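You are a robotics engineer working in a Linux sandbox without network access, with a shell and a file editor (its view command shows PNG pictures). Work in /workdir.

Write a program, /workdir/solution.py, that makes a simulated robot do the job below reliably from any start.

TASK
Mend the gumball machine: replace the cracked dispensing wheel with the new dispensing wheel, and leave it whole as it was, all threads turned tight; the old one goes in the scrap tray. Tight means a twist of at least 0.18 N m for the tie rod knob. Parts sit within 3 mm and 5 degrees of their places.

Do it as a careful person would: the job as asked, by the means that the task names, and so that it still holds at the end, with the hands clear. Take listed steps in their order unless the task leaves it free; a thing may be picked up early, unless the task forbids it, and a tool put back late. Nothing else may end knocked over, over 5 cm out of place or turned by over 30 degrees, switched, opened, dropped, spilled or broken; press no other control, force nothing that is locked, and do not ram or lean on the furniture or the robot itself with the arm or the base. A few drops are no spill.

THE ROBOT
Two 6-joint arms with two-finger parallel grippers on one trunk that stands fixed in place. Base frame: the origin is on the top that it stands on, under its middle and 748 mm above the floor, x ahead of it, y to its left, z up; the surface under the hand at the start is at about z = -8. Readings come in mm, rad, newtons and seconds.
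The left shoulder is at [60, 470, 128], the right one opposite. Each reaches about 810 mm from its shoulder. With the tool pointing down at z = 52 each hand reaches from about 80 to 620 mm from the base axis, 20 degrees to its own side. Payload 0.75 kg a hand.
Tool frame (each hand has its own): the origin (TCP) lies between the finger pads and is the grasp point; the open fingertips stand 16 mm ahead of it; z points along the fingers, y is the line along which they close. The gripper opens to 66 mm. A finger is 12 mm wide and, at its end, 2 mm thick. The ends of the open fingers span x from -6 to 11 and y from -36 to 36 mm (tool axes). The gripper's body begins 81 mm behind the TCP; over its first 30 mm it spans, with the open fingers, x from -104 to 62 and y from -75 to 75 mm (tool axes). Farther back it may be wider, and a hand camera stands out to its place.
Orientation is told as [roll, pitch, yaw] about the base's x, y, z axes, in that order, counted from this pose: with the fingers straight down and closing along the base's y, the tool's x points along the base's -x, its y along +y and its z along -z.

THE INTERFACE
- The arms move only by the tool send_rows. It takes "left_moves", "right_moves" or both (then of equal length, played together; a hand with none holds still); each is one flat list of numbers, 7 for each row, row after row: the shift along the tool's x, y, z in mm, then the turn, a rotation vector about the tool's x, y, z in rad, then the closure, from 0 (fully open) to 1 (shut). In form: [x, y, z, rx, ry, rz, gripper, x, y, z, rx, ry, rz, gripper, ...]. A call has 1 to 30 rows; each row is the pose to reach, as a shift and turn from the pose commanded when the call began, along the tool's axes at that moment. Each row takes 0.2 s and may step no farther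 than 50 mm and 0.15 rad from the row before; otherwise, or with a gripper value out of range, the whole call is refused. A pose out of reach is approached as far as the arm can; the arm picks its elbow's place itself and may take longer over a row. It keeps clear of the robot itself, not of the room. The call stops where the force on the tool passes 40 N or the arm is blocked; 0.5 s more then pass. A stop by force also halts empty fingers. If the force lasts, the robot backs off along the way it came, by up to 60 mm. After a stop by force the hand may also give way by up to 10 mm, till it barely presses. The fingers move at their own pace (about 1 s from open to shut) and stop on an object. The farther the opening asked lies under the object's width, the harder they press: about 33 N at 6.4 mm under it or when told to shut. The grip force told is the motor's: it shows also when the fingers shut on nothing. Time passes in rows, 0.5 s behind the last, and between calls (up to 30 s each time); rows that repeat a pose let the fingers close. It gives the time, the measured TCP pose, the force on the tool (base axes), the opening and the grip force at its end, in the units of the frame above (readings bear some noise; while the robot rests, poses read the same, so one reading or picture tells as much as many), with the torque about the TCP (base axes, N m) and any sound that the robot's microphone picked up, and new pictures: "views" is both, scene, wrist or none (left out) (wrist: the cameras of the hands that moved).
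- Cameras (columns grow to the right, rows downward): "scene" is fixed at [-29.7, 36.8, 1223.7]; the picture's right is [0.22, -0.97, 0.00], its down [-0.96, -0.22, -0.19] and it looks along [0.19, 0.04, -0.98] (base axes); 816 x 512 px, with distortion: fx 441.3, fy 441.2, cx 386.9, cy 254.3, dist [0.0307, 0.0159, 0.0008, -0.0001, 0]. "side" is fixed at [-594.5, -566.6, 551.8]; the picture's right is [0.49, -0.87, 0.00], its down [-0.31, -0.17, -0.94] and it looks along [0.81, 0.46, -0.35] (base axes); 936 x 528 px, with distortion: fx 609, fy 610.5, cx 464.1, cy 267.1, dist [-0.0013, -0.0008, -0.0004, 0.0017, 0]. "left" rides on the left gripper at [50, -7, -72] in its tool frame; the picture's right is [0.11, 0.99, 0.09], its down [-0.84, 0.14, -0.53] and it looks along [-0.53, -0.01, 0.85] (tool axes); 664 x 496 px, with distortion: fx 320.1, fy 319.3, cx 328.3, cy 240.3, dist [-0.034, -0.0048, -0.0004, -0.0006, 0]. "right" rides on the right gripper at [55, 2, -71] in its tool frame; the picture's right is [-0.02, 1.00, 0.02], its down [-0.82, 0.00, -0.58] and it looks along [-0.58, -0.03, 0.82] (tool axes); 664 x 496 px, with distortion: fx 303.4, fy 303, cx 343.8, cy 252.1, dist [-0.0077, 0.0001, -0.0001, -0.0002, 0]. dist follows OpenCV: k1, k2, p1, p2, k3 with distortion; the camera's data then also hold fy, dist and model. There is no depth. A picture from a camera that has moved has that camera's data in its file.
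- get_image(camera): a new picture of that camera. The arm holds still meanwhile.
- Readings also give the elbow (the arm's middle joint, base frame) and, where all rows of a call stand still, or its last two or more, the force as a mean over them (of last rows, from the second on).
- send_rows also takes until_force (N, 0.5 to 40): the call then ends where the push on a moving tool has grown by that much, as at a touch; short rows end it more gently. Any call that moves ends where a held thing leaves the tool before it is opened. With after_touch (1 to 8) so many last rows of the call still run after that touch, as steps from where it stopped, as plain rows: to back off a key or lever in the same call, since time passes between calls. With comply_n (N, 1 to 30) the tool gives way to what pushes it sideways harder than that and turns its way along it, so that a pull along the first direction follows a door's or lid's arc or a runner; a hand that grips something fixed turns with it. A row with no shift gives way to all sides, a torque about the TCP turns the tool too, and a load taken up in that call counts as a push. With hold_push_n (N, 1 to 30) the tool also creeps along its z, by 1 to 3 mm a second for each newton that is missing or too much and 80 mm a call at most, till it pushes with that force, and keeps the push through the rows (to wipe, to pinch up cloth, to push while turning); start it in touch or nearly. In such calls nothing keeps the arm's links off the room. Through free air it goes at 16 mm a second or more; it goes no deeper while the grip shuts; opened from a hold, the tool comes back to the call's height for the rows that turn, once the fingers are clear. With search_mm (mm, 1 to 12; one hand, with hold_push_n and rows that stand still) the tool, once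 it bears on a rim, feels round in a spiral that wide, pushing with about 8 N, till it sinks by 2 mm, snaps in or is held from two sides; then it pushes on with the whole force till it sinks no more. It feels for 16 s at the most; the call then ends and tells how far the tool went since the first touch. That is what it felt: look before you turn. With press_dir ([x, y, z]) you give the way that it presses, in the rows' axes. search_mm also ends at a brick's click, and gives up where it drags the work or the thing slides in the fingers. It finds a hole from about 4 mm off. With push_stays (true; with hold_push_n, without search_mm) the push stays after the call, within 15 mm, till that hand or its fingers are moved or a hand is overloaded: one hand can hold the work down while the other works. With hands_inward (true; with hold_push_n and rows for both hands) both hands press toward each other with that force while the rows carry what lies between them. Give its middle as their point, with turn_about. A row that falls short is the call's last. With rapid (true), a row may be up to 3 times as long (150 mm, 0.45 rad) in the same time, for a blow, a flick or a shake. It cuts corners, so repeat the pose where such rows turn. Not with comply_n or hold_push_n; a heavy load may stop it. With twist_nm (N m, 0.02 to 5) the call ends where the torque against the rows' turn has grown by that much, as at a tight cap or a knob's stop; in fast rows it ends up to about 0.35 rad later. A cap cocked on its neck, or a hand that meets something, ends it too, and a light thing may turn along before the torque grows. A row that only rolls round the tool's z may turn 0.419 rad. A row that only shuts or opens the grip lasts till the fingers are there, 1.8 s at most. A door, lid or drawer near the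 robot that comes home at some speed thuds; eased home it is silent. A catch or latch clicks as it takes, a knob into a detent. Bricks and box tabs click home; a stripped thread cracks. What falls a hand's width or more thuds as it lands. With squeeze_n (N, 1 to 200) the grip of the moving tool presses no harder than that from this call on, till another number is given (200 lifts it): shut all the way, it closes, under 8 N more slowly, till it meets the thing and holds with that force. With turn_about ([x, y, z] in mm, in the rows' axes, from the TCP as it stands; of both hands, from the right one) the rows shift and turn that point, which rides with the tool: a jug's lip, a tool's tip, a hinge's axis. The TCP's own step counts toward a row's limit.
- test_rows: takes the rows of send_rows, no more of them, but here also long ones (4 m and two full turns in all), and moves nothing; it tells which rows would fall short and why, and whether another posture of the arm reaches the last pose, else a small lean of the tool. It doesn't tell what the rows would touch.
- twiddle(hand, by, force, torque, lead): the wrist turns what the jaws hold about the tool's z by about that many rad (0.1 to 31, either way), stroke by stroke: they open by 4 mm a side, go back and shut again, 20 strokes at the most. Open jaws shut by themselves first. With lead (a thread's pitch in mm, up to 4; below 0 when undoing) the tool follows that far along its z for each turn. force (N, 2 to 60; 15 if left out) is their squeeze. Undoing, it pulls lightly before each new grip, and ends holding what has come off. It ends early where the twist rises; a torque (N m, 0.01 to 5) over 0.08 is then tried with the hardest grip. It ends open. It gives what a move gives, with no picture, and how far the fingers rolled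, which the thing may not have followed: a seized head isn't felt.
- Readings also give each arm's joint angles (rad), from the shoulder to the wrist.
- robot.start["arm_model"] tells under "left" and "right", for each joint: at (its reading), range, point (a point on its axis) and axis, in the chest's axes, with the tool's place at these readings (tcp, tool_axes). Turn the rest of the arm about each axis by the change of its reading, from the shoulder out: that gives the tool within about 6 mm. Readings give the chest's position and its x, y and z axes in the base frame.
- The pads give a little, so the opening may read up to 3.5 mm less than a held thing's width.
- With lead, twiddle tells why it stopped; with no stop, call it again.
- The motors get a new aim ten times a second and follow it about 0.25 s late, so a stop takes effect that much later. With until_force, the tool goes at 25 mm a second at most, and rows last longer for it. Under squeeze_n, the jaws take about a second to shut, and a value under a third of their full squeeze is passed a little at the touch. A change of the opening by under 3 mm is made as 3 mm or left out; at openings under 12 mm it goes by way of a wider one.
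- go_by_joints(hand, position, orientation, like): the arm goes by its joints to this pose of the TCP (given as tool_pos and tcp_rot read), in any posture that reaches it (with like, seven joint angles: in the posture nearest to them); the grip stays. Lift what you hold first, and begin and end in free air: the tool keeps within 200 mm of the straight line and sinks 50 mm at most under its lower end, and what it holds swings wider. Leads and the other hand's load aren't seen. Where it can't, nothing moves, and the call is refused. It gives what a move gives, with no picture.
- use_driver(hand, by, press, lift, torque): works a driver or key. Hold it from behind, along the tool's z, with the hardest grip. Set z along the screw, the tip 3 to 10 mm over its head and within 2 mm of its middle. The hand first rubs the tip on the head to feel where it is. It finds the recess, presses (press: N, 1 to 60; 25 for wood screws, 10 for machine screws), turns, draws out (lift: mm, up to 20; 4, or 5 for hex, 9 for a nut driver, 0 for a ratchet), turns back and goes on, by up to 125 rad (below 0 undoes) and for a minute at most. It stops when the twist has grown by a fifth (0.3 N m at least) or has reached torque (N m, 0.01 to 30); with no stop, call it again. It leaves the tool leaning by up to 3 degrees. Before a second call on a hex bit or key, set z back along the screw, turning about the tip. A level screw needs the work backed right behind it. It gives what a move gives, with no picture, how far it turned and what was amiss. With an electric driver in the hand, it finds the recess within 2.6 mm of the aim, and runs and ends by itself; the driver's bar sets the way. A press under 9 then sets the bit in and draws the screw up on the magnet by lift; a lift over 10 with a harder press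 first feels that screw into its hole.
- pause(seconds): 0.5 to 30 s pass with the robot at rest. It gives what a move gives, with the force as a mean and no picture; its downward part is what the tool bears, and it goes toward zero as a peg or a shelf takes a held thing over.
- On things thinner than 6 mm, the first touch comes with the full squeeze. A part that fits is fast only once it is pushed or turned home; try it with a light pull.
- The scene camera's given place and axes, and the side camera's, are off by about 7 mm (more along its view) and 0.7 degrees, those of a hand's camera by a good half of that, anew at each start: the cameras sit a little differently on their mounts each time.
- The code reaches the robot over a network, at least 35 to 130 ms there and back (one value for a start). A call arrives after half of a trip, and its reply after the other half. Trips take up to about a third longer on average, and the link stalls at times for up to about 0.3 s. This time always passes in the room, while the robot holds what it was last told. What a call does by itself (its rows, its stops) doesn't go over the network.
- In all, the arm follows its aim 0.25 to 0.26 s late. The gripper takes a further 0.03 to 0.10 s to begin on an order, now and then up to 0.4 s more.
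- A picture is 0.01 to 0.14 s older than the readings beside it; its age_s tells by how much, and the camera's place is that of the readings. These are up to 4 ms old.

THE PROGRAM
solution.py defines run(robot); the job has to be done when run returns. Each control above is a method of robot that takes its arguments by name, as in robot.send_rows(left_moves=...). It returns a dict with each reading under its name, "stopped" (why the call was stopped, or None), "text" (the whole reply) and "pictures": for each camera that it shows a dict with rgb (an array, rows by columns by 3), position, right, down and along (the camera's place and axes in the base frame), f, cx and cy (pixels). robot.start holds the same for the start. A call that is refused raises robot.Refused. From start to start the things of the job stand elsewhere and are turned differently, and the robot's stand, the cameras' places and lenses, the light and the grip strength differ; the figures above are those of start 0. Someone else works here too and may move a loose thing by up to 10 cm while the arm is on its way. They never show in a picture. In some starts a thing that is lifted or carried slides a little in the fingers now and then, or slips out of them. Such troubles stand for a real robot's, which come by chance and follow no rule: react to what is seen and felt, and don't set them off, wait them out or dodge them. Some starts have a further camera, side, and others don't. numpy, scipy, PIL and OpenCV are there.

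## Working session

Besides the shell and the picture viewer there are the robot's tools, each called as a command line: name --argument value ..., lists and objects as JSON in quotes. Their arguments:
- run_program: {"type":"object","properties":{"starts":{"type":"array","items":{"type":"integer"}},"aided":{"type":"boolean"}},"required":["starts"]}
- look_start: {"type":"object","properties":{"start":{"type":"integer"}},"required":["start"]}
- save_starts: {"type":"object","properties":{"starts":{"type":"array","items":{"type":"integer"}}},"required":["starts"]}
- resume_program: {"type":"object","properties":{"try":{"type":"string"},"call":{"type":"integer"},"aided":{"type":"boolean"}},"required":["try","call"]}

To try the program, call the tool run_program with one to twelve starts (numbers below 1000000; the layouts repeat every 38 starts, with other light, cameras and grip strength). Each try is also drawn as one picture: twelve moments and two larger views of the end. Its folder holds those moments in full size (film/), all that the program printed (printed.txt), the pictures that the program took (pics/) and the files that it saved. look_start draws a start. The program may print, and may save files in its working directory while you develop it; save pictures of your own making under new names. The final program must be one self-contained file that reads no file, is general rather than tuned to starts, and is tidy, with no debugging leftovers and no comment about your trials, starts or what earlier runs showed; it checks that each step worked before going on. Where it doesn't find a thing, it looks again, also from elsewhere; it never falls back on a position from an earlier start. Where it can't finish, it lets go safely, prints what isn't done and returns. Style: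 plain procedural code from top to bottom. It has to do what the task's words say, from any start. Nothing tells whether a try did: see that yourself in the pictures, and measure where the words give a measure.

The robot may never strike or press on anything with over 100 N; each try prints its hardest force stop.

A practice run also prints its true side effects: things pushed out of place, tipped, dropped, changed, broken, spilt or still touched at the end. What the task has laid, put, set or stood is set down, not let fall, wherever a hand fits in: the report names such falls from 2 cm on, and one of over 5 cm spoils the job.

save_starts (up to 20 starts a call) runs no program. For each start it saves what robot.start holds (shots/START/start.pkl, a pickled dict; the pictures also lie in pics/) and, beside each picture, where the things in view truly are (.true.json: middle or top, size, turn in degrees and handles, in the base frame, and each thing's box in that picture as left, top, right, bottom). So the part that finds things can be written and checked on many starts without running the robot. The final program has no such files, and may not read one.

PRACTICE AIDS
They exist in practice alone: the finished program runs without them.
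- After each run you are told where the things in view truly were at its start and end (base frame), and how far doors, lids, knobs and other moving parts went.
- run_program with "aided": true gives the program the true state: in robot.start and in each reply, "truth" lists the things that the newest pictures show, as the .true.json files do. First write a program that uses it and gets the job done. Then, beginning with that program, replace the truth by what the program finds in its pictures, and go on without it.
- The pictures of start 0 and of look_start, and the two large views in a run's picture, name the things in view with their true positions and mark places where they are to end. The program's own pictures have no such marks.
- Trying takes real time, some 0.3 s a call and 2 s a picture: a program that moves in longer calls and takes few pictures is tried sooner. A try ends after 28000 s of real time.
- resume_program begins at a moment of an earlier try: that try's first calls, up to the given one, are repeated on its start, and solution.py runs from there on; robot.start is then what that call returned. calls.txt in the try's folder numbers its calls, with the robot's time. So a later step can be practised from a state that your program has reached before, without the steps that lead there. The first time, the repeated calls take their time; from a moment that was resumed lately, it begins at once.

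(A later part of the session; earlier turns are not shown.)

```bash
cd /workdir && cat dev/f_job.py
```

```text
# ---------------------------------------------------------------- handling the parts

# Per part, in mm at scale 1: the ledge that the fingertips stay above, the width between them, the tool's lean in rad,
# and how far aside of the part's axis it grips. The rod is taken with the hand rolled over, so that the camera sees
# its tip; an overturned wheel between a pocket and the far rim; an overturned lid by its skirt.
GRASPS = {"old wheel": (12, 30, 0.3, 0), "new wheel": (12, 30, 0.3, 0), "globe": (103, 62, 0.45, 0),
          "lid": (13, 37.5, 0.45, 0), "rod": (-21, 30, 1.2, 0),
          "overturned wheel": (19, 58, 0.4, 12), "overturned lid": (16.5, 3.5, 0.15, 33.5)}
# Per part: its height in the machine (the rod's before it is screwed in), and how far above that it
# enters each opening on its way.
SEATS = {"old wheel": (93, [38, 13]), "new wheel": (93, [38, 13]), "globe": (108.5, [10]), "lid": (220.3, [8]),
         "rod": (277, [125.5, 11])}
# Where to try next when a part catches on a rim: along and across the hand's heading.
PECKS = np.array([(0, 0), (0, 0), (-1, 0), (1, 0), (0, 1), (0, -1), (-2, 0), (2, 0), (1, 1), (-1, -1), (-1, 1),
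                  (1, -1), (0, 2), (0, -2)])
ANY_YAW = np.arange(36) * np.pi / 18


def seat_of(name):
    """Where a part sits in the machine; the rod's seat is corrected by where it was seen when it came out."""
    return apply(scaled_pose("machine"), SEATS[name][0] * UP) + (name == "rod") * STATE.get("rod seat", 0)


def stack_up(names):
    STATE["stack"] = names
    for name in names:
        KNOWN[name] = np.r_[seat_of(name), KNOWN["machine"][3:]]


def skew_of(part):
    """A part's tilt as a turn vector, or no turn if it stands about upright."""
    return np.r_[pack(part)[3:5], 0] * (part[2, 2] < np.cos(0.1))


def grasp_pose(name, part, heading, steeper=0.0):
    (ledge, _, lean, aside), scale = GRASPS[kind_of(name)], KNOWN["machine"][6]
    axes = turn(skew_of(part)) @ hand_axes(heading, lean - steeper, np.pi * (name == "rod"))
    aside *= scale * np.sign(np.cos(3 * (heading - pack(part)[5])))
    return frame(apply(part, (ledge * scale + 11) * UP) - axes @ [4, aside, 10], axes)


def backed(pose, back, up):
    return shifted(pose, up * UP - back * level(heading_of(pose)))


def nudged(pose, along_and_across):
    return shifted(pose, turn(heading_of(pose) * UP)[:, :2] @ along_and_across)


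def way_off(pose):
    """A near and a far pose by which the hand leaves a grasp: backward if it leans, else straight up."""
    back = np.clip(pose[:3, 2] @ level(heading_of(pose)) / 0.29, 0, 1)
    return backed(pose, 17 * back, 20 - 14 * back), backed(pose, 35 * back, 45 - 10 * back)


def seat_yaws(name):
    """The yaws at which a part sits in the machine as it did before; any will do for the rod."""
    count = {"new wheel": 3, "rod": 36}.get(name, 1)
    return KNOWN["machine"][5] + STATE["phase"] * (count == 3) + np.arange(count) * 2 * np.pi / count


def choose_approach(hand, name):
    """The heading and steepness at which a part is easiest to take and, if it goes in, to seat."""
    def merit(approach):
        heading, steeper = approach
        pose = grasp_pose(name, pose_of(name), heading, steeper)
        here = min(ease(hand, near) for near in (pose, way_off(pose)[1], shifted(pose, way_out(name) * UP)))
        if name in STATE["stack"] or kind_of(name) not in ("new wheel", "globe", "lid") or here < -15:
            return 10 * min(here + 15, 0) + here - 50 * abs(steeper)
        above = frame(seat_of(name) + 50 * UP)
        there = max(-30, *(ease(hand, grasp_pose(name, above, heading + yaw - KNOWN[name][5], steeper))
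                           for yaw in seat_yaws(name)))
        return min(here, there) + 0.2 * max(here, there) - 50 * abs(steeper)

    headings = polar(hand, KNOWN[name])[0] + np.arange(-12, 13) * 0.15 + np.pi * (name in STATE["held"])
    if kind_of(name) == "overturned wheel":
        headings = KNOWN[name][5] + ANY_YAW[::6]
    return max(itertools.product(headings, [0] if name == "rod" else [0, 0.25, 0.5, -0.25]), key=merit)


def follow_lid(view):
    """Find the seated lid in a close view; the rod, if it is in, stands in its middle."""
    sight = locate("lid", [view], [5, 5, 1], 20, 0.45)
    if "rod" in STATE["stack"]:
        KNOWN["rod"][:2] = KNOWN["lid"][:2]
    return sight


def check_part(hand, name):
    """From just behind a free part, see whether it is there and refine its pose."""
    view = shoot(hand)
    if name == "rod" and name in STATE["stack"]:
        return follow_lid(view) and locate(name, [view], [2, 2, 5], 20, 0.45)
    if name == "rod" or skew_of(pose_of(name)).any():
        return locate(name, [view], [4, 4, 3, 0.04, 0.04, 0.1 * name.endswith("wheel")], 20, 0.35)
    return recognize(name, view, [KNOWN[name][:2]])


def take(hand, name):
    """Grip a part. Tells whether it was there."""
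    width = GRASPS[kind_of(name)][1] * KNOWN[name][6]
    for _ in range(6):
        approach, before = choose_approach(hand, name), KNOWN[name].copy()
        STATE["grip"][hand] = max(0.0, 1 - (width + 22) / 66)
        travel(hand, way_off(grasp_pose(name, pose_of(name), *approach))[1])
        if not check_part(hand, name):
            return False
        change = np.abs(KNOWN[name] - before)
        if change[:2].max() > 12 or (change[5] > 0.25 and name not in STATE["stack"]):
            continue
        pose = grasp_pose(name, pose_of(name), *approach)
        above = shifted(pose, 16 * pose_of(name)[:3, 2])
        settle(hand, above if STATE["overturned"].get(name) else way_off(pose)[0], 2.0)
        settle(hand, pose, 1.1, 5.0)
        STATE["width"] = set_gap(hand, 0)
        if abs(STATE["width"] - width) < 3:
            if name not in STATE["held"]:
                STATE["origin"] = KNOWN[name].copy(), way_out(name)
            STATE["held"][name] = hand, np.linalg.inv(tool(hand))
            return True
        set_gap(hand, width + 22)
        move(hand, *way_off(pose), step=10)
    raise Stuck("the %s cannot be gripped" % name)


def lies_on_machine(hand, name):
    """Look whether a part sits in the machine or lies askew on it."""
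    KNOWN[name][:5] = *seat_of(name), 0, 0
    sight_machine(hand)
    views = look_at(hand, apply(scaled_pose(name), GRASPS[name][0] * UP), 190, 0, 0.45)
    if name == "rod" or not views:
        return check_part(hand, name)
    wheel = name.endswith("wheel")
    guesses = [KNOWN[name] + np.r_[aside * level(way) + rise * UP, tilt * level(way + np.pi / 2)[:2], yaw, 0, 0, 0]
               for aside, rise, tilt in ((2, 0, 0), (8, 5, -0.17), (22, 12, 0), (15, 25, 0.4))
               for way in ANY_YAW[::6] for yaw in ((0, 0.7, -0.7) if wheel else [0])]
    return try_guesses(name, views[0], guesses, [15, 15, 8, 0.2, 0.2, 0.5 * wheel], 0.66)


def find_again(hand, name):
    """Look for a part that is not where it was believed, and return the hand that is to take it."""
    if name in STATE["stack"]:
        if lies_on_machine(hand, name):
            return hand
        STATE["stack"].remove(name)
    if name == "rod":
        KNOWN[name][:5] = *stand_seat(), 0, 0
        return hand
    if name == "globe":
        stand_globe_up(hand)
    else:
        find_either_way_up(hand, name)
    hand = nearer_hand(KNOWN["tray" if name == "old wheel" else name])
    sight_machine(hand)
    return hand


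def foot_of(name):
    return apply(scaled_pose(name), -ROD_LENGTH * (name == "rod") * UP)


def foot_in_hand(hand, name):
    return apply(np.linalg.inv(tool(hand)), foot_of(name))


def way_out(name):
    """How far a part must rise to be clear of what it sits in."""
    if name in STATE["stack"]:
        return SEATS[name][1][0] * KNOWN[name][6] + 15
    return (stand_top() - foot_of(name))[2] + 15 if name == "rod" else 15


def lift(hand, name):
    clear = shifted(tool(hand), way_out(name) * UP)
    if name in STATE["stack"]:
        STATE["stack"].remove(name)
    if not any(move(hand, clear, step=7) for _ in range(2)):
        raise Stuck("the %s does not come free" % name)


def check_grip(name, view, tilt=0.06):
    """Measure how a part lies in the fingers; it may have slid down in them."""
    guesses = [KNOWN[name] - slide * np.eye(9)[2] for slide in (0, 5, 10)]
    return try_guesses(name, view, guesses, [6, 6, 5, tilt, tilt, 0.1 * name.endswith("wheel")], 0.45)


def stand_top():
    return apply(scaled_pose("stand"), 53.3 * UP)


def stand_seat():
    """Where the rod's top is when the rod stands in its stand."""
    return apply(scaled_pose("stand"), 9.5 * UP) + ROD_LENGTH * KNOWN["rod"][6] * UP


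def carrying_pose(hand, name, place, yaw):
    """The tool's pose that brings the held part upright to a place."""
    return frame(place, turn(yaw * UP)) @ np.linalg.inv(pose_of(name)) @ tool(hand)


def choose_yaw(hand, name, place, yaws, rise):
    """The greatest ease with which the held part can be lowered to a place, and the yaw for it."""
    return max((min(ease(hand, carrying_pose(hand, name, place + up * UP, yaw)) for up in (0, rise + 15)), yaw)
               for yaw in yaws)


def hover(hand, name, place, yaw, aside=0.0):
    """Hold the part a little above a place, if need be aside of it, and return the view from there."""
    pose = nudged(carrying_pose(hand, name, place + 17 * UP, yaw), [-abs(aside) / 4, aside])
    travel(hand, pose)
    settle(hand, pose, 6.0)
    return shoot(hand)


def gauge_rod(hand):
    """Measure where the held rod's tip is, against the plain top of its stand. The rod may have swung in the grip."""
    place = stand_top() + ROD_LENGTH * KNOWN["rod"][6] * UP
    hinge = STATE["held"]["rod"][1][1, :2]
    for aside, least in ((14, 0.9), (-14, 0.85), (14, 0.7), (-14, 0.55)):
        view = hover(hand, "rod", place, choose_yaw(hand, "rod", stand_seat(), ANY_YAW, 44)[1], aside)
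        before = KNOWN["rod"].copy()
        for swing in (0, 0.08, -0.08, 0.16, -0.16, 0.3, -0.3):
            KNOWN["rod"][3:5] += swing * hinge
            check_grip("rod", view)
            if locate("rod", [{**view, "detail": "shaft"}], [0, 0, 0, 0.1, 0.1], 14, least, (3, 3, 3)):
                return locate("stand", [view], [6, 6, 1, 0, 0, 0.02], 14, 0.45)
            KNOWN["rod"] = before.copy()
    raise Stuck("the tie rod's tip cannot be made out")


def put(hand, name, target, yaws, mouths, slack, follow=None, descend=lower):
    """Carry the held part over target(), feel it down till it bears, and let go once it is home.

    follow(view) brings the target up to date while the part hovers."""
    top, rod = max(mouths, default=0), name == "rod"
    for peck in PECKS:
        if rod:
            gauge_rod(hand)
        for _ in range(3):
            place = target()
            yaw = choose_yaw(hand, name, place, yaws, top)[1]
            view = hover(hand, name, place + top * UP, yaw, 14 * rod)
            check_grip(name, view, 0 if rod else 0.06)
            if follow:
                follow(view)
            if np.linalg.norm(target() - place) < 12:
                break
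        pose = nudged(carrying_pose(hand, name, target(), yaw), 1.8 * peck)
        for height, within in ((16, 3.0), (7, 0.8 if mouths else 3.0)):
            settle(hand, shifted(pose, (top + height) * UP), within, 5.0, foot_in_hand(hand, name))
        home = descend(hand, pose, mouths) < slack
        if home and (not rod or check_grip(name, {**shoot(hand), "detail": "seated rod"}, 0)):
            let_go_of(name)
            return withdraw(hand)
        settle(hand, shifted(pose, (top + 15) * UP), 6.0, 7.0)
    raise Stuck("the %s does not go into its place" % name)


def withdraw(hand):
    """Open the fingers and leave a part, rising first so as not to brush it."""
    set_gap(hand, STATE["width"] + 22)
    move(hand, shifted(tool(hand), 18 * UP), way_off(tool(hand))[1], step=8)


def turn_over(giver, name):
    """Hold an overturned part out to the other hand, which takes it the right way up. Returns that hand."""
    taker, heading = other(giver), -np.sign(shoulder(giver)[1]) * np.pi / 2
    sight_machine(taker)
    rest(taker)
    lean = 1.4 + tool(giver)[:3, 0] @ pose_of(name)[:3, 2] / 2
    travel(giver, frame([150, 0, 420] - 20 * level(heading), hand_axes(heading, lean, np.pi)))
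    righted = pose_of(name) @ frame(BULK[name][0][1] * KNOWN[name][6] * UP, DOWNWARD)
    KNOWN[name][:6], STATE["overturned"][name] = pack(righted), False
    STATE["held"][name] = giver, np.linalg.inv(tool(giver))
    if name == "lid":
        KNOWN[name][5] = KNOWN["machine"][5] + np.pi
    if not take(taker, name):
        raise Stuck("the %s cannot be turned over" % name)
    set_gap(giver, STATE["reading"][giver + "_finger_gap"] + 16)
    move(giver, tool(giver) @ frame(-60 * UP), step=10)
    rest(giver)
    return taker


def transfer(hand, name, deliver, *details):
    """Take a part and deliver it, anew if it has been moved, slips out or does not end up right."""
    for _ in range(7):
        try:
            if take(hand, name):
                lift(hand, name)
                if deliver is into_machine and STATE["overturned"].get(name):
                    hand = turn_over(hand, name)
                if deliver(hand, name, *details):
                    return
                continue
        except Slipped:
            print("The %s slipped out of the fingers." % name)
            withdraw(hand)
            STATE["overturned"][name] = False
            if np.linalg.norm(foot_of(name)[:2] - KNOWN["machine"][:2]) < 130:
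                STATE["stack"].append(name)
        hand = find_again(hand, name)
        if deliver is onto_table and name not in STATE["stack"]:
            return
    raise Stuck("the %s does not stay where it belongs" % name)


def into_stand(hand, name):
    STATE.setdefault("rod seat", STATE["origin"][0][:3] - seat_of(name))
    depth = 44 * KNOWN["stand"][6]
    put(hand, name, stand_seat, ANY_YAW, [depth], depth - 18)
    return check_part(hand, name)


def onto_table(hand, name, spot):
    put(hand, name, lambda: spot, ANY_YAW, [], 8)
    return check_part(hand, name)


def into_tray(hand, name):
    def follow(view):
        if not locate("tray", [view], LOOKS["tray"][3], 20):
            search_table("tray", [hand], KNOWN["tray"][6])

    put(hand, name, lambda: KNOWN["tray"][:3] + 4 * UP, ANY_YAW, [35], 8, follow)
    check_part(hand, name)
    sight_tray(hand)
    inside = np.abs(apply(np.linalg.inv(scaled_pose("tray")), KNOWN[name][:3]))
    return (inside < [45, 30, 12]).all()


def lower_rod(hand, pose, mouths):
    """Pass the rod through the lid, draw lid and globe to the machine's axis with it, and set it on the thread."""
    if lower(hand, shifted(pose, 35 * UP), [mouths[0] - 35], 5) > -10:
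        return mouths[0]
    pose = shifted(pose, (seat_of("rod") - KNOWN["lid"][:3]) * [1, 1, 0])
    settle(hand, shifted(pose, 14 * UP), 1.0, 5.0, foot_in_hand(hand, "rod"))
    return lower(hand, pose, mouths[1:])


def into_machine(hand, name):
    below = {"lid": "globe", "rod": "lid"}.get(name, "machine")

    def follow(view):
        watch_machine(other(hand), 8)
        if below != "machine":
            KNOWN[below][3:5] = 0
            locate(below, [view], [5, 5, 1], 20, 0.45)

    def target():
        return np.r_[KNOWN[below][:2], seat_of(name)[2]]

    mouths = [mouth * KNOWN[name][6] for mouth in SEATS[name][1]]
    if name != "rod" and choose_yaw(hand, name, target(), seat_yaws(name), mouths[0])[0] < -12:
        # Held as it is, the part cannot be seated; it is taken anew from a better place.
        onto_table(hand, name, find_free_spot(hand, name))
        return False
    slack, descend = (2.0, lower_rod) if name == "rod" else (4.0, lower)
    put(hand, name, target, seat_yaws(name), mouths, slack, follow, descend)
    STATE["stack"].append(name)
    if name == "rod":
        return True
    seen = locate(name, [shoot(hand)], [5, 5, 3, 0.05, 0.05, 0.2 * (name == "new wheel")], 20)
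    off = KNOWN[name][:3] - target()
    turned = np.abs(wrap(KNOWN[name][5] - seat_yaws(name))).min()
    return seen and np.abs(off).max() < 4.5 and np.hypot(*KNOWN[name][3:5]) < 0.05 and turned < 0.06


# ---------------------------------------------------------------- the tie rod's thread

STROKE = 4.4
LEAD = 1.25 / (2 * np.pi)


def knob_pose(hand, out, spin):
    """The tool upright round the knob, which stands out by so many mm."""
    place = KNOWN["lid"][:3] + (28 * KNOWN["lid"][6] + 20 + out) * UP
    return frame(place, hand_axes(polar(hand, place)[0], 0, spin))


def reach_knob(hand, out):
    sight_machine(hand)
    pose = knob_pose(hand, out, 0)
    STATE["grip"][hand] = 0.25
    travel(hand, backed(pose, 55, 12))
    settle(hand, pose, 2.0)


def grip_knob(hand, out, spin):
    """Roll the open hand to a spin, centre it on the machine's axis and shut it on the knob."""
    width = GRASPS["rod"][1] * KNOWN["rod"][6]
    for _ in range(4):
        roll(hand, spin - STATE["joints"][hand][5] - KNOWN[hand][5])
        if follow_lid(shoot(hand)):
            settle(hand, knob_pose(hand, out, spin), 1.3)
            relax(hand)
            if abs(set_gap(hand, 0) - width) < 3:
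                return
            release_knob(hand)
        leave_knob(hand)
        reach_knob(hand, out)
    raise Stuck("the knob cannot be gripped")


def release_knob(hand):
    set_gap(hand, GRASPS["rod"][1] * KNOWN["rod"][6] + 16)


def leave_knob(hand):
    roll(hand, -STATE["joints"][hand][5])
    move(hand, backed(tool(hand), 55, 10), step=15)


def rod_is_free(hand):
    """Pull lightly on the knob and see whether the lid stays behind."""
    def lid_below_tool():
        before = KNOWN["lid"].copy()
        seen = locate("lid", [shoot(hand)], [2, 2, 8], 20, 0.3)
        depth, KNOWN["lid"] = tool(hand)[2, 3] - KNOWN["lid"][2], before
        return depth if seen else np.nan

    pose, first = tool(hand), lid_below_tool()
    move(hand, shifted(pose, 8 * UP), step=3)
    gained = lid_below_tool() - first
    move(hand, pose, step=3)
    return gained > 3


def unscrew(hand):
    reach_knob(hand, 0)
    turned = 0.0
    for stroke in range(20):
        grip_knob(hand, min(turned * LEAD, 8), STROKE / 2)
        roll(hand, -STROKE, -1.5, twist_nm=0.25 if stroke else 1.0)
        turned += STROKE / 2 - STATE["joints"][hand][5]
        free = turned > 46 and rod_is_free(hand)
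        release_knob(hand)
        if free:
            return leave_knob(hand)
    raise Stuck("the tie rod does not come out of its thread")


def tighten(hand):
    """Turn in small steps till the twist is well over what is asked or the fingers slide. Returns the twist."""
    grip_knob(hand, 0, -1.2)
    twists, gap = [], STATE["reading"][hand + "_finger_gap"]
    for _ in range(20):
        reply = roll(hand, 0.06)
        twists.append(reply[hand + "_torque"][2] - STATE["drag"])
        if len(twists) > 1 and (min(twists[-2:]) > 0.32 or reply[hand + "_finger_gap"] < gap - 1.2):
            break
    release_knob(hand)
    return np.mean(sorted(twists)[-3:])


def screw_in(hand):
    """Turn the rod in till it is tight, and tell whether its thread took."""
    reach_knob(hand, 8)
    drags = []
    for stroke in range(20):
        grip_knob(hand, max(8 - stroke * STROKE * LEAD, 0), -STROKE / 2)
        reply = roll(hand, STROKE, 1.5, 0.3 if stroke < 6 else 0.15, twist_nm=0.2)
        free = stroke == 2 and rod_is_free(hand)
        release_knob(hand)
        if free:
            leave_knob(hand)
            return False
        if not reply["stopped"]:
            drags.append(reply[hand + "_torque"][2])
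        elif len(drags) > 3:
            STATE["drag"] = np.median(drags)
            if tighten(hand) > 0.22:
                break
    else:
        raise Stuck("the tie rod does not come tight")
    leave_knob(hand)
    stack_up(STATE["stack"])
    KNOWN["rod"][2] -= 4
    if check_part(hand, "rod") and KNOWN["rod"][2] - KNOWN["lid"][2] > 50 * KNOWN["rod"][6] + 3:
        raise Stuck("the knob is tight but does not bear on the lid")
    return True


# ---------------------------------------------------------------- the job

def mend(todo):
    """Do the job, striking each stage off todo when it is done."""
    calibrate()
    scale = KNOWN["machine"][6]
    search_table("tray", HANDS[::-1], 1.0)
    fitter = nearer_hand(KNOWN["tray"])
    opener = other(fitter)
    search_table("new wheel", [fitter], scale)
    search_table("stand", [opener], scale)

    unscrew(nearer_hand(KNOWN["machine"]))
    sight_machine(opener)
    transfer(opener, "rod", into_stand)
    kept_free = find_free_spot(opener, "globe")
    lid_spot = find_free_spot(opener, "lid", lambda _, spot: np.linalg.norm(spot - kept_free) > 170)
    transfer(opener, "lid", onto_table, lid_spot)
    transfer(opener, "globe", onto_table, find_free_spot(opener, "globe"))
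    todo.pop(0)

    sight_tray(fitter)
    sight_machine(fitter)
    if not (check_part(fitter, "old wheel") or lies_on_machine(fitter, "old wheel")):
        raise Stuck("the cracked wheel cannot be made out")
    STATE["phase"] = KNOWN["old wheel"][5] - KNOWN["machine"][5]
    transfer(fitter, "old wheel", into_tray)
    todo.pop(0)

    for name in ("new wheel", "globe", "lid"):
        sight_machine(nearer_hand(KNOWN[name]))
        transfer(nearer_hand(KNOWN[name]), name, into_machine)
        todo.pop(0)

    for _ in range(3):
        sight_machine(opener)
        transfer(opener, "rod", into_machine)
        if screw_in(nearer_hand(KNOWN["machine"])):
            return
    raise Stuck("the tie rod's thread does not take")


def put_back(hand):
    """Return a held part to where it was taken from."""
    for name in held_by(hand):
        origin, rise = STATE["origin"]
        put(hand, name, lambda: origin[:3], [origin[5]], [rise - 15], 8)


def let_go(hand):
    """Open shut fingers, having lowered what they hold till something bears it."""
    for name in held_by(hand):
        drop = foot_of(name)[2] - STATE["table"]
        lower(hand, shifted(tool(hand), -drop * UP), np.arange(10, drop, 10))
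        let_go_of(name)
    if STATE["grip"][hand] == 1:
        set_gap(hand, STATE["reading"][hand + "_finger_gap"] + 20)


def back_away(hand):
    if clearance(apply(tool(hand), GRIPPER)) < 5:
        leave_knob(hand)


def run(robot):
    KNOWN.clear()
    STATE.clear()
    STATE.update(robot=robot, mount={}, held={}, stack=[], overturned={}, phase=0.0,
                 grip=dict.fromkeys(HANDS, 0.0), lead={hand: np.zeros(6) for hand in HANDS},
                 squint={hand: np.zeros(2) for hand in HANDS})
    load_arms(robot.start)
    todo = ["opening the machine", "scrapping the cracked wheel", "fitting the new wheel", "putting the globe back",
            "putting the lid back", "screwing the tie rod tight"]
    try:
        mend(todo)
        print("The machine is mended.")
    except (Stuck, robot.Refused) as trouble:
        print("Stopped: %s. Not done: %s." % (trouble, ", ".join(todo)))
    for hand in HANDS:
        for step in (put_back, let_go, back_away, rest):
            with contextlib.suppress(Stuck, Slipped, robot.Refused):
                step(hand)
```

```bash
cd /workdir && cat dev/e_find.py dev/g_fall.py
```

```text
# ---------------------------------------------------------------- finding things

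CELL = 4.0
GRID = np.stack(np.meshgrid(np.arange(-200, 640, CELL), np.arange(-600, 600, CELL)), -1)
OFFSETS = CELL * np.add.outer(1j * np.arange(-25, 26), np.arange(-25, 26))
# Per thing: the height and radius at which it shows from above, the turn after which it looks the same,
# and how freely a fit may change its pose.
LOOKS = {"whole machine": (50, 70, np.pi / 2, [40, 40, 15, 0.06, 0.06, 0.5, 0.05]),
         "machine": (50, 70, np.pi / 2, [20, 20, 1, 0, 0, 0.3]),
         "old wheel": (12, 42, 2 * np.pi / 3, [20, 20, 1.5, 0, 0, 0.5]),
         "new wheel": (12, 42, 2 * np.pi / 3, [20, 20, 1.5, 0, 0, 0.5]),
         "overturned wheel": (32, 42, 2 * np.pi / 3, [40, 40, 5, 0.2, 0.2, 0.3]),
         "globe": (104, 36, 0.1, [20, 20, 1.5]),
         "lid": (12, 36, 0.1, [20, 20, 1.5]),
         "overturned lid": (25, 36, 0.1, [20, 20, 1.5]),
         "stand": (35, 32, np.pi / 2, [20, 20, 0.5, 0, 0, 0.5]),
         "tray": (25, 70, np.pi, [20, 20, 0.5, 0, 0, 0.5, 0.08, 0.08, 0.1])}
# How far a hand's joint offsets and its camera's shift and turn are expected to be off.
ARM_SPREAD = [0.02, 0.01, 0.01, 0.04, 0.03, 0.05, 3.5, 3, 3.5, 0.004, 0.004, 0.004]


def plan_view(view, height):
    """The picture as seen from above on the grid at a height, black where it shows nothing."""
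    points = apply(np.linalg.inv(camera_pose(view)), np.dstack([GRID, np.full(GRID.shape[:2], height)]))
    return sample(cv2.blur(view["rgb"], (3, 3)), project(view, points), border=cv2.BORDER_CONSTANT)


def unlike_table(plan):
    """From 0 to 1, how much warmer than the blue table top each cell is, and which cells are bright enough to tell."""
    blue = plan[..., 2] - plan[..., 0]
    table = np.median(plan[blue >= np.percentile(blue[plan.sum(2) > 0], 80)], axis=0)
    warmer = (warmth(plan) - warmth(table))[..., 0] / max(-warmth(table)[0], 0.2)
    return np.clip(2 * warmer - 0.6, 0, 1), plan.max(2) > 0.5 * table.max()


def roundness(plan, radius):
    """Per cell, how well the edges at a radius round it follow a circle."""
    dy, dx = np.gradient(contrast(plan), axis=(0, 1))
    edges = ((dx + 1j * dy) ** 2).sum(2)
    edges /= np.abs(edges) + 0.002
    rim = (np.abs(np.abs(OFFSETS) - radius) < 6) * np.exp(2j * np.angle(OFFSETS))
    return sum(cv2.filter2D(part(edges), -1, part(rim)) for part in (np.real, np.imag)) / np.abs(rim).sum()


def candidates(name, view):
    """The likeliest places for a thing: islands of its size that stand out from the table."""
    height, radius = np.array(LOOKS[kind_of(name)][:2]) * KNOWN[name][6]
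    plan = plan_view(view, KNOWN[name][2] + height)
    marked = redness(plan)[..., 0] if tone_of(name) is redness else np.multiply(*unlike_table(plan))
    distance = np.abs(OFFSETS)
    inner, outer = distance < radius, (distance > radius + 6) & (distance < radius + 28)
    score = cv2.filter2D(marked, -1, inner / inner.sum() - outer / outer.sum())
    if name.endswith("wheel"):
        score += 4 * roundness(plan, radius)
        for taken in FIXTURES[:1] + [KNOWN[thing] for thing in BULK if thing in KNOWN and thing not in (name, "tray")]:
            score[np.linalg.norm(GRID - taken[:2], axis=2) < 55] = 0
    score[np.linalg.norm(GRID - shoulder(view["hand"])[:2], axis=2) > 660] = 0
    for _ in range(4):
        place = GRID[np.unravel_index(score.argmax(), score.shape)]
        if score.max() > 0.03:
            yield place
        score[np.linalg.norm(GRID - place, axis=2) < 1.3 * radius] = 0


def recognize(name, view, places=None):
    """Try a thing at likely places in a picture, turned every way. Returns the best sight or None."""
    known, (height, _, period, spread) = KNOWN[name], LOOKS[kind_of(name)]
    leans = [(0, 0, 0), *ring(0.6, 8, sides=12)] if kind_of(name) == "overturned wheel" else [(0, 0, 0)]
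    guesses = [np.r_[place - height * turn([*tilt, 0])[:2, 2], known[2] + rise, tilt, known[5] + extra, known[6:]]
               for place in places or candidates(name, view) for *tilt, rise in leans
               for extra in wrap(np.arange(0, period, 0.4), period)]
    return try_guesses(name, view, guesses, spread, 0.6)


def sweep(hands):
    """Bring the hands' cameras over more and more of the table, at last the remaining hand's too."""
    stops = [(1.3, 175), (1.75, 100), (0.85, 100), (1.75, 290), (1.3, 290), (0.85, 290), (0.4, 290)]
    for group in (hands, set(HANDS) - set(hands)):
        for (bearing, radius), hand in itertools.product(stops, group):
            overlook(hand, -np.sign(shoulder(hand)[1]) * bearing, radius)
            yield hand


def look_down_at(hand, place, short):
    """The view of a place from high above, with the hand so many mm short of it."""
    bearing, distance = polar(hand, place)
    overlook(hand, bearing, np.clip(distance - short, 100, 380))
    return shoot(hand)


def search(name, hands):
    """Sweep the table till a thing shows; an empty hand makes sure by an aimed look."""
    guess, least = KNOWN.pop(name), 0.8 if kind_of(name) == "overturned wheel" else 0.72
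    for hand in sweep(hands):
        KNOWN[name] = guess
        sights = [recognize(name, shoot(hand))]
        if sights[0] and not held_by(hand):
            view = look_down_at(hand, KNOWN[name], 260 if "machine" in name else 120)
            sights.append(locate(name, [view], LOOKS[kind_of(name)][3], 20))
        if all(sights) and np.mean([sight["agreement"] for sight in sights]) > least:
            return sights[-1]
        del KNOWN[name]
    raise Stuck("the %s is nowhere to be seen" % name)


def search_table(name, hands, scale):
    yaw = KNOWN[name][5] if name in KNOWN else 0.0
    KNOWN[name] = np.array([0, 0, STATE["table"], 0, 0, yaw, scale, 1, 1])
    return search(name, hands)


def look_at(hand, target, distance, twist=0.0, lean=0.0, spin=0.0):
    """Picture a target just above the fingertips, about as asked. Returns a list of that view, or an empty one."""
    for farther, flatter in ((1, 0), (1.15, 0), (1, 0.2), (0.87, 0), (1.3, 0), (1.3, 0.2), (1, -0.25), (1.5, 0)):
        axes = hand_axes(polar(hand, target)[0] + twist, lean + flatter, spin)
        pose = frame(target - axes @ apply(STATE["mount"][hand], farther * distance * np.array([0, -0.2, 0.98])), axes)
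        if ease(hand, pose) > 0 and clearance(apply(pose, GRIPPER)) > 30:
            STATE["grip"][hand] = 0.0
            travel(hand, pose)
            return [shoot(hand)]
    return []


def find_either_way_up(hand, name):
    """Search the table for the lid or a wheel, and see from near by which way up it lies."""
    scale, overturned = KNOWN[name][6], STATE["overturned"]
    try:
        search_table(name, [hand], scale)
    except Stuck:
        overturned[name] = not overturned.get(name)
        search_table(name, [hand], scale)
    found, middle = KNOWN[name], apply(scaled_pose(name), 20 * UP)
    hand, choices = nearer_hand(found), [(0.7, overturned.get(name), found)]
    rest(other(hand))
    for view, upside_down in itertools.product(look_at(hand, middle, 150, 0, 0.3), (False, True)):
        overturned[name], KNOWN[name] = upside_down, np.r_[found[:2], STATE["table"], found[3:]]
        sight = recognize(name, view, [middle[:2]])
        if sight:
            choices.append((sight["agreement"] - 0.01 * abs(KNOWN[name][2] - STATE["table"]), upside_down, KNOWN[name]))
    _, overturned[name], KNOWN[name] = max(choices, key=lambda choice: choice[0])


def fit_fingers(hand, prior):
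    """Learn a camera's place from the dark fingers, taking the brighter of two backgrounds everywhere."""
    set_gap(hand, 66)
    first = shoot(hand)
    overlook(hand, -np.sign(shoulder(hand)[1]) * 1.3)
    view, fits = shoot(hand), []
    view["rgb"] = np.maximum(view["rgb"], first["rgb"])
    for depth in (0, -6, 6):
        KNOWN[hand] = depth * np.eye(12)[8]
        sight = fit([(view, "fingers")], {hand: prior}, 30, (30, 20, 10, 5, 3))[0]
        fits.append((agreement(sight), sight, KNOWN[hand]))
    _, sight, KNOWN[hand] = max(fits, key=lambda entry: entry[0])
    return sight


def calibrate():
    """Find the machine, and use it and the fingers as patterns to learn the joints' and cameras' errors."""
    name = "whole machine"
    priors = {hand: (np.zeros(12), ARM_SPREAD) for hand in HANDS}
    priors[name] = (np.array([0, 0, 0, 0, 0, 0, 0.93, 1, 1]), [1000, 1000, 10, 0, 0, 10, 0.06])
    KNOWN[name], sights = priors[name][0].copy(), []

    def learn(sight):
        sights.append(sight)
        KNOWN[name][3:5] = 0
        for tolerance in (200, 3):
            adjust(sights, priors, tolerance)

    sights += [fit_fingers(hand, priors[hand]) for hand in HANDS]
    for hand in HANDS:
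        learn(search(name, [hand]))
    for hand in HANDS:
        KNOWN["machine"], seen = KNOWN[name].copy(), 0
        stack_up(["old wheel", "globe", "lid", "rod"])
        middle = apply(scaled_pose(name), 125 * UP)
        for angles in ((0, 0.3, 0), (0.5, 0.35, 0.6), (0.6, 0.75, 0), (0, 0.85, 0), (-0.6, 0.6, 0), (-0.5, 0.35, -0.6)):
            for view in look_at(hand, middle, 260, *np.multiply(angles, [-1, 1, -1] if hand == "right" else 1)):
                sight = locate(name, [view], [15, 15, 10, 0.03, 0.03, 0.05, 0.02], 28)
                if sight:
                    learn(sight)
                    seen += 1
        rest(hand)
        if seen < 2:
            raise Stuck("the %s hand cannot see the machine well enough" % hand)
    fit([(sight["view"], sight["name"]) for sight in sights], priors, 0, (4, 3))
    KNOWN["machine"], STATE["table"] = KNOWN[name].copy(), KNOWN[name][2]
    stack_up(STATE["stack"])


def sight_machine(hand):
    """Look at the machine from near by with the working hand, and learn how the resting one errs from afar."""
    rest(other(hand))
    watched = watch_machine(other(hand))
    before, covered = KNOWN["machine"].copy(), "globe" in STATE["stack"]
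    for twist in (0, 0.3, -0.3):
        views = look_at(hand, apply(scaled_pose("machine"), 85 * UP), 190 + 70 * covered, twist, 0.3 + 0.3 * covered)
        if views and locate("machine", views, LOOKS["machine"][3], 20):
            error = (KNOWN["machine"] - before)[:2]
            if watched and np.linalg.norm(error) < 8:
                STATE["squint"][other(hand)] += error
            return carry_stack(before)
    raise Stuck("the machine cannot be made out")


def watch_machine(hand, doubt=0.0):
    """Follow the machine with a resting hand's camera, unless it has shifted by less than the doubt."""
    before, view = KNOWN["machine"].copy(), shoot(hand)
    sight = locate("machine", [view], [20, 20, 0, 0, 0, 0.3], least=0.6) or recognize("machine", view)
    KNOWN["machine"][:2] += STATE["squint"][hand]
    if not sight or np.linalg.norm(KNOWN["machine"][:2] - before[:2]) < doubt:
        KNOWN["machine"] = before
    carry_stack(before)
    return sight


def carry_stack(before):
    """Move the beliefs about the stacked parts along with the one about the machine."""
    change = pose_of("machine") @ np.linalg.inv(unpack(before))
    for name in STATE["stack"]:
        KNOWN[name][:6] = pack(change @ unpack(KNOWN[name]))


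def sight_tray(hand):
    """Look closely at the tray; if it has gone, search for it."""
    views = look_at(hand, KNOWN["tray"][:3] + 25 * UP, 260)
    if not (views and locate("tray", views, LOOKS["tray"][3], 28, 0.6)):
        search_table("tray", [hand], KNOWN["tray"][6])


def find_free_spot(hand, name, suits=None):
    """A bare and roomy piece of table, near the machine and off the edge, where the hand can set a part down."""
    size = BULK[name][0][0] * KNOWN["machine"][6]
    radius, spots = size + 35, []
    for place in GRID[::5, ::5].reshape(-1, 2):
        spot = np.r_[place, STATE["table"]]
        room = clearance(spot[None] - 200 * UP) - radius if 270 < polar(hand, spot)[1] < 480 else 0
        if room > 0:
            brink = max(3 * size - spot[0], 0)
            spots.append((np.linalg.norm(spot - KNOWN["machine"][:3]) - 4 * min(room, 50) + 2 * brink, spot))
    bare, looked = np.zeros(GRID.shape[:2], bool), []
    for _, spot in sorted(spots, key=lambda entry: entry[0]):
        bearing = polar(hand, spot)[0]
        pose = grasp_pose(name, frame(spot), bearing)
        if min(ease(hand, pose), ease(hand, way_off(pose)[1])) < 12 or (suits and not suits(hand, spot)):
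            continue
        if all(abs(bearing - done) > 0.15 for done in looked):
            overlook(hand, bearing, 260)
            warm, bright = unlike_table(plan_view(shoot(hand), STATE["table"]))
            bare |= bright & (warm < 0.5)
            looked.append(bearing)
        if bare[np.linalg.norm(GRID - spot[:2], axis=2) < radius].mean() > 0.985:
            return spot
    raise Stuck("there is no free spot for the %s" % name)


# ---------------------------------------------------------------- a globe that has fallen

# A posture of the globe is the place of its middle, the tilt of its axis and the heading of its neck.
MIDDLE = 60.5
BANDS = np.array([ring(50.3, 12, sides=28), ring(31.5, 104.5, sides=28)]) - MIDDLE * UP
# The middle's height and the tilt with which the globe rests on its foot, on its side either way, and on its neck.
RESTS = [(60.5, 0), (61, 1.3), (55.8, 2.06), (60.5, 3.14)]


def red_lines(view):
    """From 0 to 1, how much redder than its surroundings each pixel is."""
    red, green, blue = cv2.split(cv2.GaussianBlur(view["rgb"], (0, 0), 0.8))
    tone = np.clip(128 + 300 * (2 * red - green - blue) / (2 * red + green + blue + 100), 0, 255)
    return np.clip((tone - cv2.medianBlur(tone.astype(np.uint8), 25) - 2.5) / 6, 0, 1)


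def band_match(view, lines, postures):
    """Per posture, the share of the globe's bands that lies on lines with nothing beside them."""
    axes = Rotation.from_euler("yz", postures[:, 3:]).as_matrix()
    points = postures[:, None, :3] + KNOWN["machine"][6] * BANDS.reshape(-1, 3) @ axes.transpose(0, 2, 1)
    points = apply(np.linalg.inv(camera_pose(view)), points).reshape(-1, *BANDS.shape[1:]).astype(np.float32)
    pixels = project(view, points)
    across = (np.roll(pixels, 1, 1) - np.roll(pixels, -1, 1))[..., ::-1] * [1, -1]
    length = np.linalg.norm(across, axis=2) + 1e-6
    across *= (11 * view["lens"][0, 0] / points[..., 2] / length)[..., None]
    on, *beside = (sample(lines, pixels + side * across, border=cv2.BORDER_CONSTANT) for side in (0, 1, -1))
    shares = np.average(on - np.maximum(*beside), 1, length).clip(0).reshape(-1, 2)
    return 0.35 * shares.max(1) + 0.65 * shares.min(1)


def fit_bands(view, postures):
    """The best match of the globe's bands with thin red lines near the given postures, and its posture."""
    sharp = red_lines(view)
    ways = np.array(list(itertools.product((0, -1, 1), repeat=5))) * [1, 1, 0.3, 0.005, 0.025]
    for step in (4, 4, 3, 2, 1.5, 1, 0.5):
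        lines = np.minimum(cv2.GaussianBlur(sharp, (0, 0), 0.7 + 0.4 * step) * 1.2, 1)
        scores = [band_match(view, lines, postures[i:i + 2000]) for i in range(0, len(postures), 2000)]
        best = postures[np.argsort(-np.concatenate(scores))[:int(15 * step)], None]
        batches = best + step * ways * np.where([0, 0, 0, 1, 1], np.sin(best[..., 3:4]), 1)
        postures = np.array([batch[band_match(view, lines, batch).argmax()] for batch in batches])
    return band_match(view, lines, postures)[0], postures[0]


def spot_globe(view):
    """Try the globe in every resting posture at all free places that look pale and cool, as glass does."""
    plan = cv2.blur(plan_view(view, STATE["table"] + MIDDLE), (9, 9))[::2, ::2]
    glassy = (warmth(plan)[..., 0] < 0.25) & unlike_table(plan)[1]
    places = np.insert(GRID[::2, ::2][glassy], 2, STATE["table"], axis=1)
    near = np.linalg.norm(places - shoulder(view["hand"]), axis=1) < 670
    places = np.pad(places[near & (clearance(places, 1) > 25)], ((0, 0), (0, 2)))
    postures = [places + [0, 0, height * KNOWN["machine"][6], tilt, yaw]
                for height, tilt in RESTS for yaw in (ANY_YAW if 0 < tilt < 3 else [0])]
    return fit_bands(view, np.concatenate(postures)) if len(places) else (0.0, None)


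def find_globe(hand):
    """Sweep the table for the globe and return its posture. A poorer match will do as more of the table is seen."""
    best = 0.0, None
    for count, looker in enumerate(sweep([hand])):
        first = spot_globe(shoot(looker))
        if first[0] > 0.35:
            best = max(best, first, spot_globe(look_down_at(looker, first[1], 80)), key=lambda found: found[0])
        if best[0] > 0.51 - 0.005 * count:
            return best[1]
    raise Stuck("the globe is nowhere to be seen")


def globe_pose(posture):
    axes = Rotation.from_euler("yz", posture[3:]).as_matrix()
    return frame(posture[:3] - MIDDLE * KNOWN["machine"][6] * axes[:, 2], axes)


def globe_holds():
    """Ways to hold a fallen globe, each as the tool's pose in its frame, the width and the rest that it leads to.

    By the first, across its neck, it can be stood on its foot. By a steeper one, or by the wall of its foot,
    it can only be laid down where the first is easier."""
    scale = KNOWN["machine"][6]
    for height, lean, resting in ((112, 1.3, RESTS[0]), (114, 1.6, RESTS[2])):
        axes = hand_axes(0, lean, np.pi)
        yield frame(height * scale * UP - axes @ [4, 0, 7], axes), 62 * scale, resting
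    for side, slant, spin in itertools.product((1, -1), (0.75, 0.5, 0.2), (0, np.pi)):
        axes = hand_axes(0, np.pi - slant, spin)
        yield frame([0, side * 48.5 * scale, 8] - axes @ [4, 0, 10], axes), 3, RESTS[2]


def way_in(pose):
    """A far pose above and a near pose behind a hold on the fallen globe, and the hold itself."""
    near = pose @ frame(-40 * UP)
    return shifted(near, max(STATE["table"] + 160 - near[2, 3], 15) * UP), near, pose


def hold_ease(hand, pose):
    """The ease of a hold and of the way to it, less a toll for reaching far ahead, where a wall may stand."""
    ahead = apply(pose, GRIPPER)[:, 0].max()
    return min(ease(hand, near) for near in way_in(pose)[::2]) - max(ahead - 480, 0) / 5


def resting_poses(spot, height, tilt):
    return [globe_pose(np.r_[spot + height * KNOWN["machine"][6] * UP, tilt, yaw]) for yaw in ANY_YAW]


def is_roomy(hand, spot):
    """Whether the hand could take the lying globe by its neck at a spot, and stand it up there."""
    first = next(globe_holds())[0]
    return all(any(hold_ease(hand, pose @ first) > 15 for pose in resting_poses(spot, *resting))
               for resting in RESTS[::2])


def choose_hold(hand, posture, spot):
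    """The best hold on the fallen globe: its pose, width, the globe's heading to go by, and where it is let go."""
    choices, first = [], next(globe_holds())[0]
    for hold, width, (height, tilt) in globe_holds():
        here, yaw = max((hold_ease(hand, globe_pose(np.r_[posture[:4], yaw]) @ hold), yaw)
                        for yaw in (ANY_YAW if posture[3] > 3 else posture[4:]))
        if here > -20 and (width < 10 or posture[3] < 2.4):
            goals = resting_poses(spot, height, tilt)
            there = [min(hold_ease(hand, goal @ hold), hold_ease(hand, goal @ first)) for goal in goals]
            merit = min(here, max(there))
            merit += (merit > -8) * (width + 100 * (tilt == 0))
            choices.append((merit, hold, width, yaw, goals[np.argmax(there)] @ hold))
    if not choices:
        raise Stuck("the fallen globe is out of reach")
    return max(choices, key=lambda choice: choice[0])[1:]


def shift_globe(hand, posture):
    """Pick the fallen globe up and set it down at a free spot, on its foot if the hold allows it."""
    spot = find_free_spot(hand, "globe", is_roomy)
    hold, width, posture[4], goal = choose_hold(hand, posture, spot)
    travel(hand, way_in(globe_pose(posture) @ hold)[0])
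    for stage, gap in ((1, 66), (2, min(width + 22, 66))):
        score, posture = fit_bands(shoot(hand), posture[None])
        if score < 0.2:
            return
        set_gap(hand, gap)
        settle(hand, way_in(globe_pose(posture) @ hold)[stage], 1.5, 8.0)
    STATE["width"] = set_gap(hand, 0)
    if abs(STATE["width"] - width) < 4:
        KNOWN["globe"] = np.r_[pack(globe_pose(posture)), KNOWN["machine"][6:]]
        STATE["held"]["globe"] = hand, np.linalg.inv(tool(hand))
        overlook(hand, polar(hand, spot)[0], 260)
        travel(hand, shifted(goal, 40 * UP))
        lower(hand, shifted(goal, 12 * UP), [])
        let_go_of("globe")
    set_gap(hand, width + 22)
    move(hand, *way_in(tool(hand))[1::-1], step=10)


def stand_globe_up(hand):
    """Find the globe on the table, however it lies, and bring it onto its foot."""
    known = KNOWN.pop("globe")
    for _ in range(6):
        posture = find_globe(hand)
        if posture[3] < 0.1:
            KNOWN["globe"] = np.r_[posture[:2], STATE["table"], 0, 0, known[5:]]
            return
        hand = nearer_hand(posture)
        rest(other(hand))
        with contextlib.suppress(Slipped):
            shift_globe(hand, posture)
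        KNOWN.pop("globe", None)
    raise Stuck("the fallen globe cannot be stood up")
```

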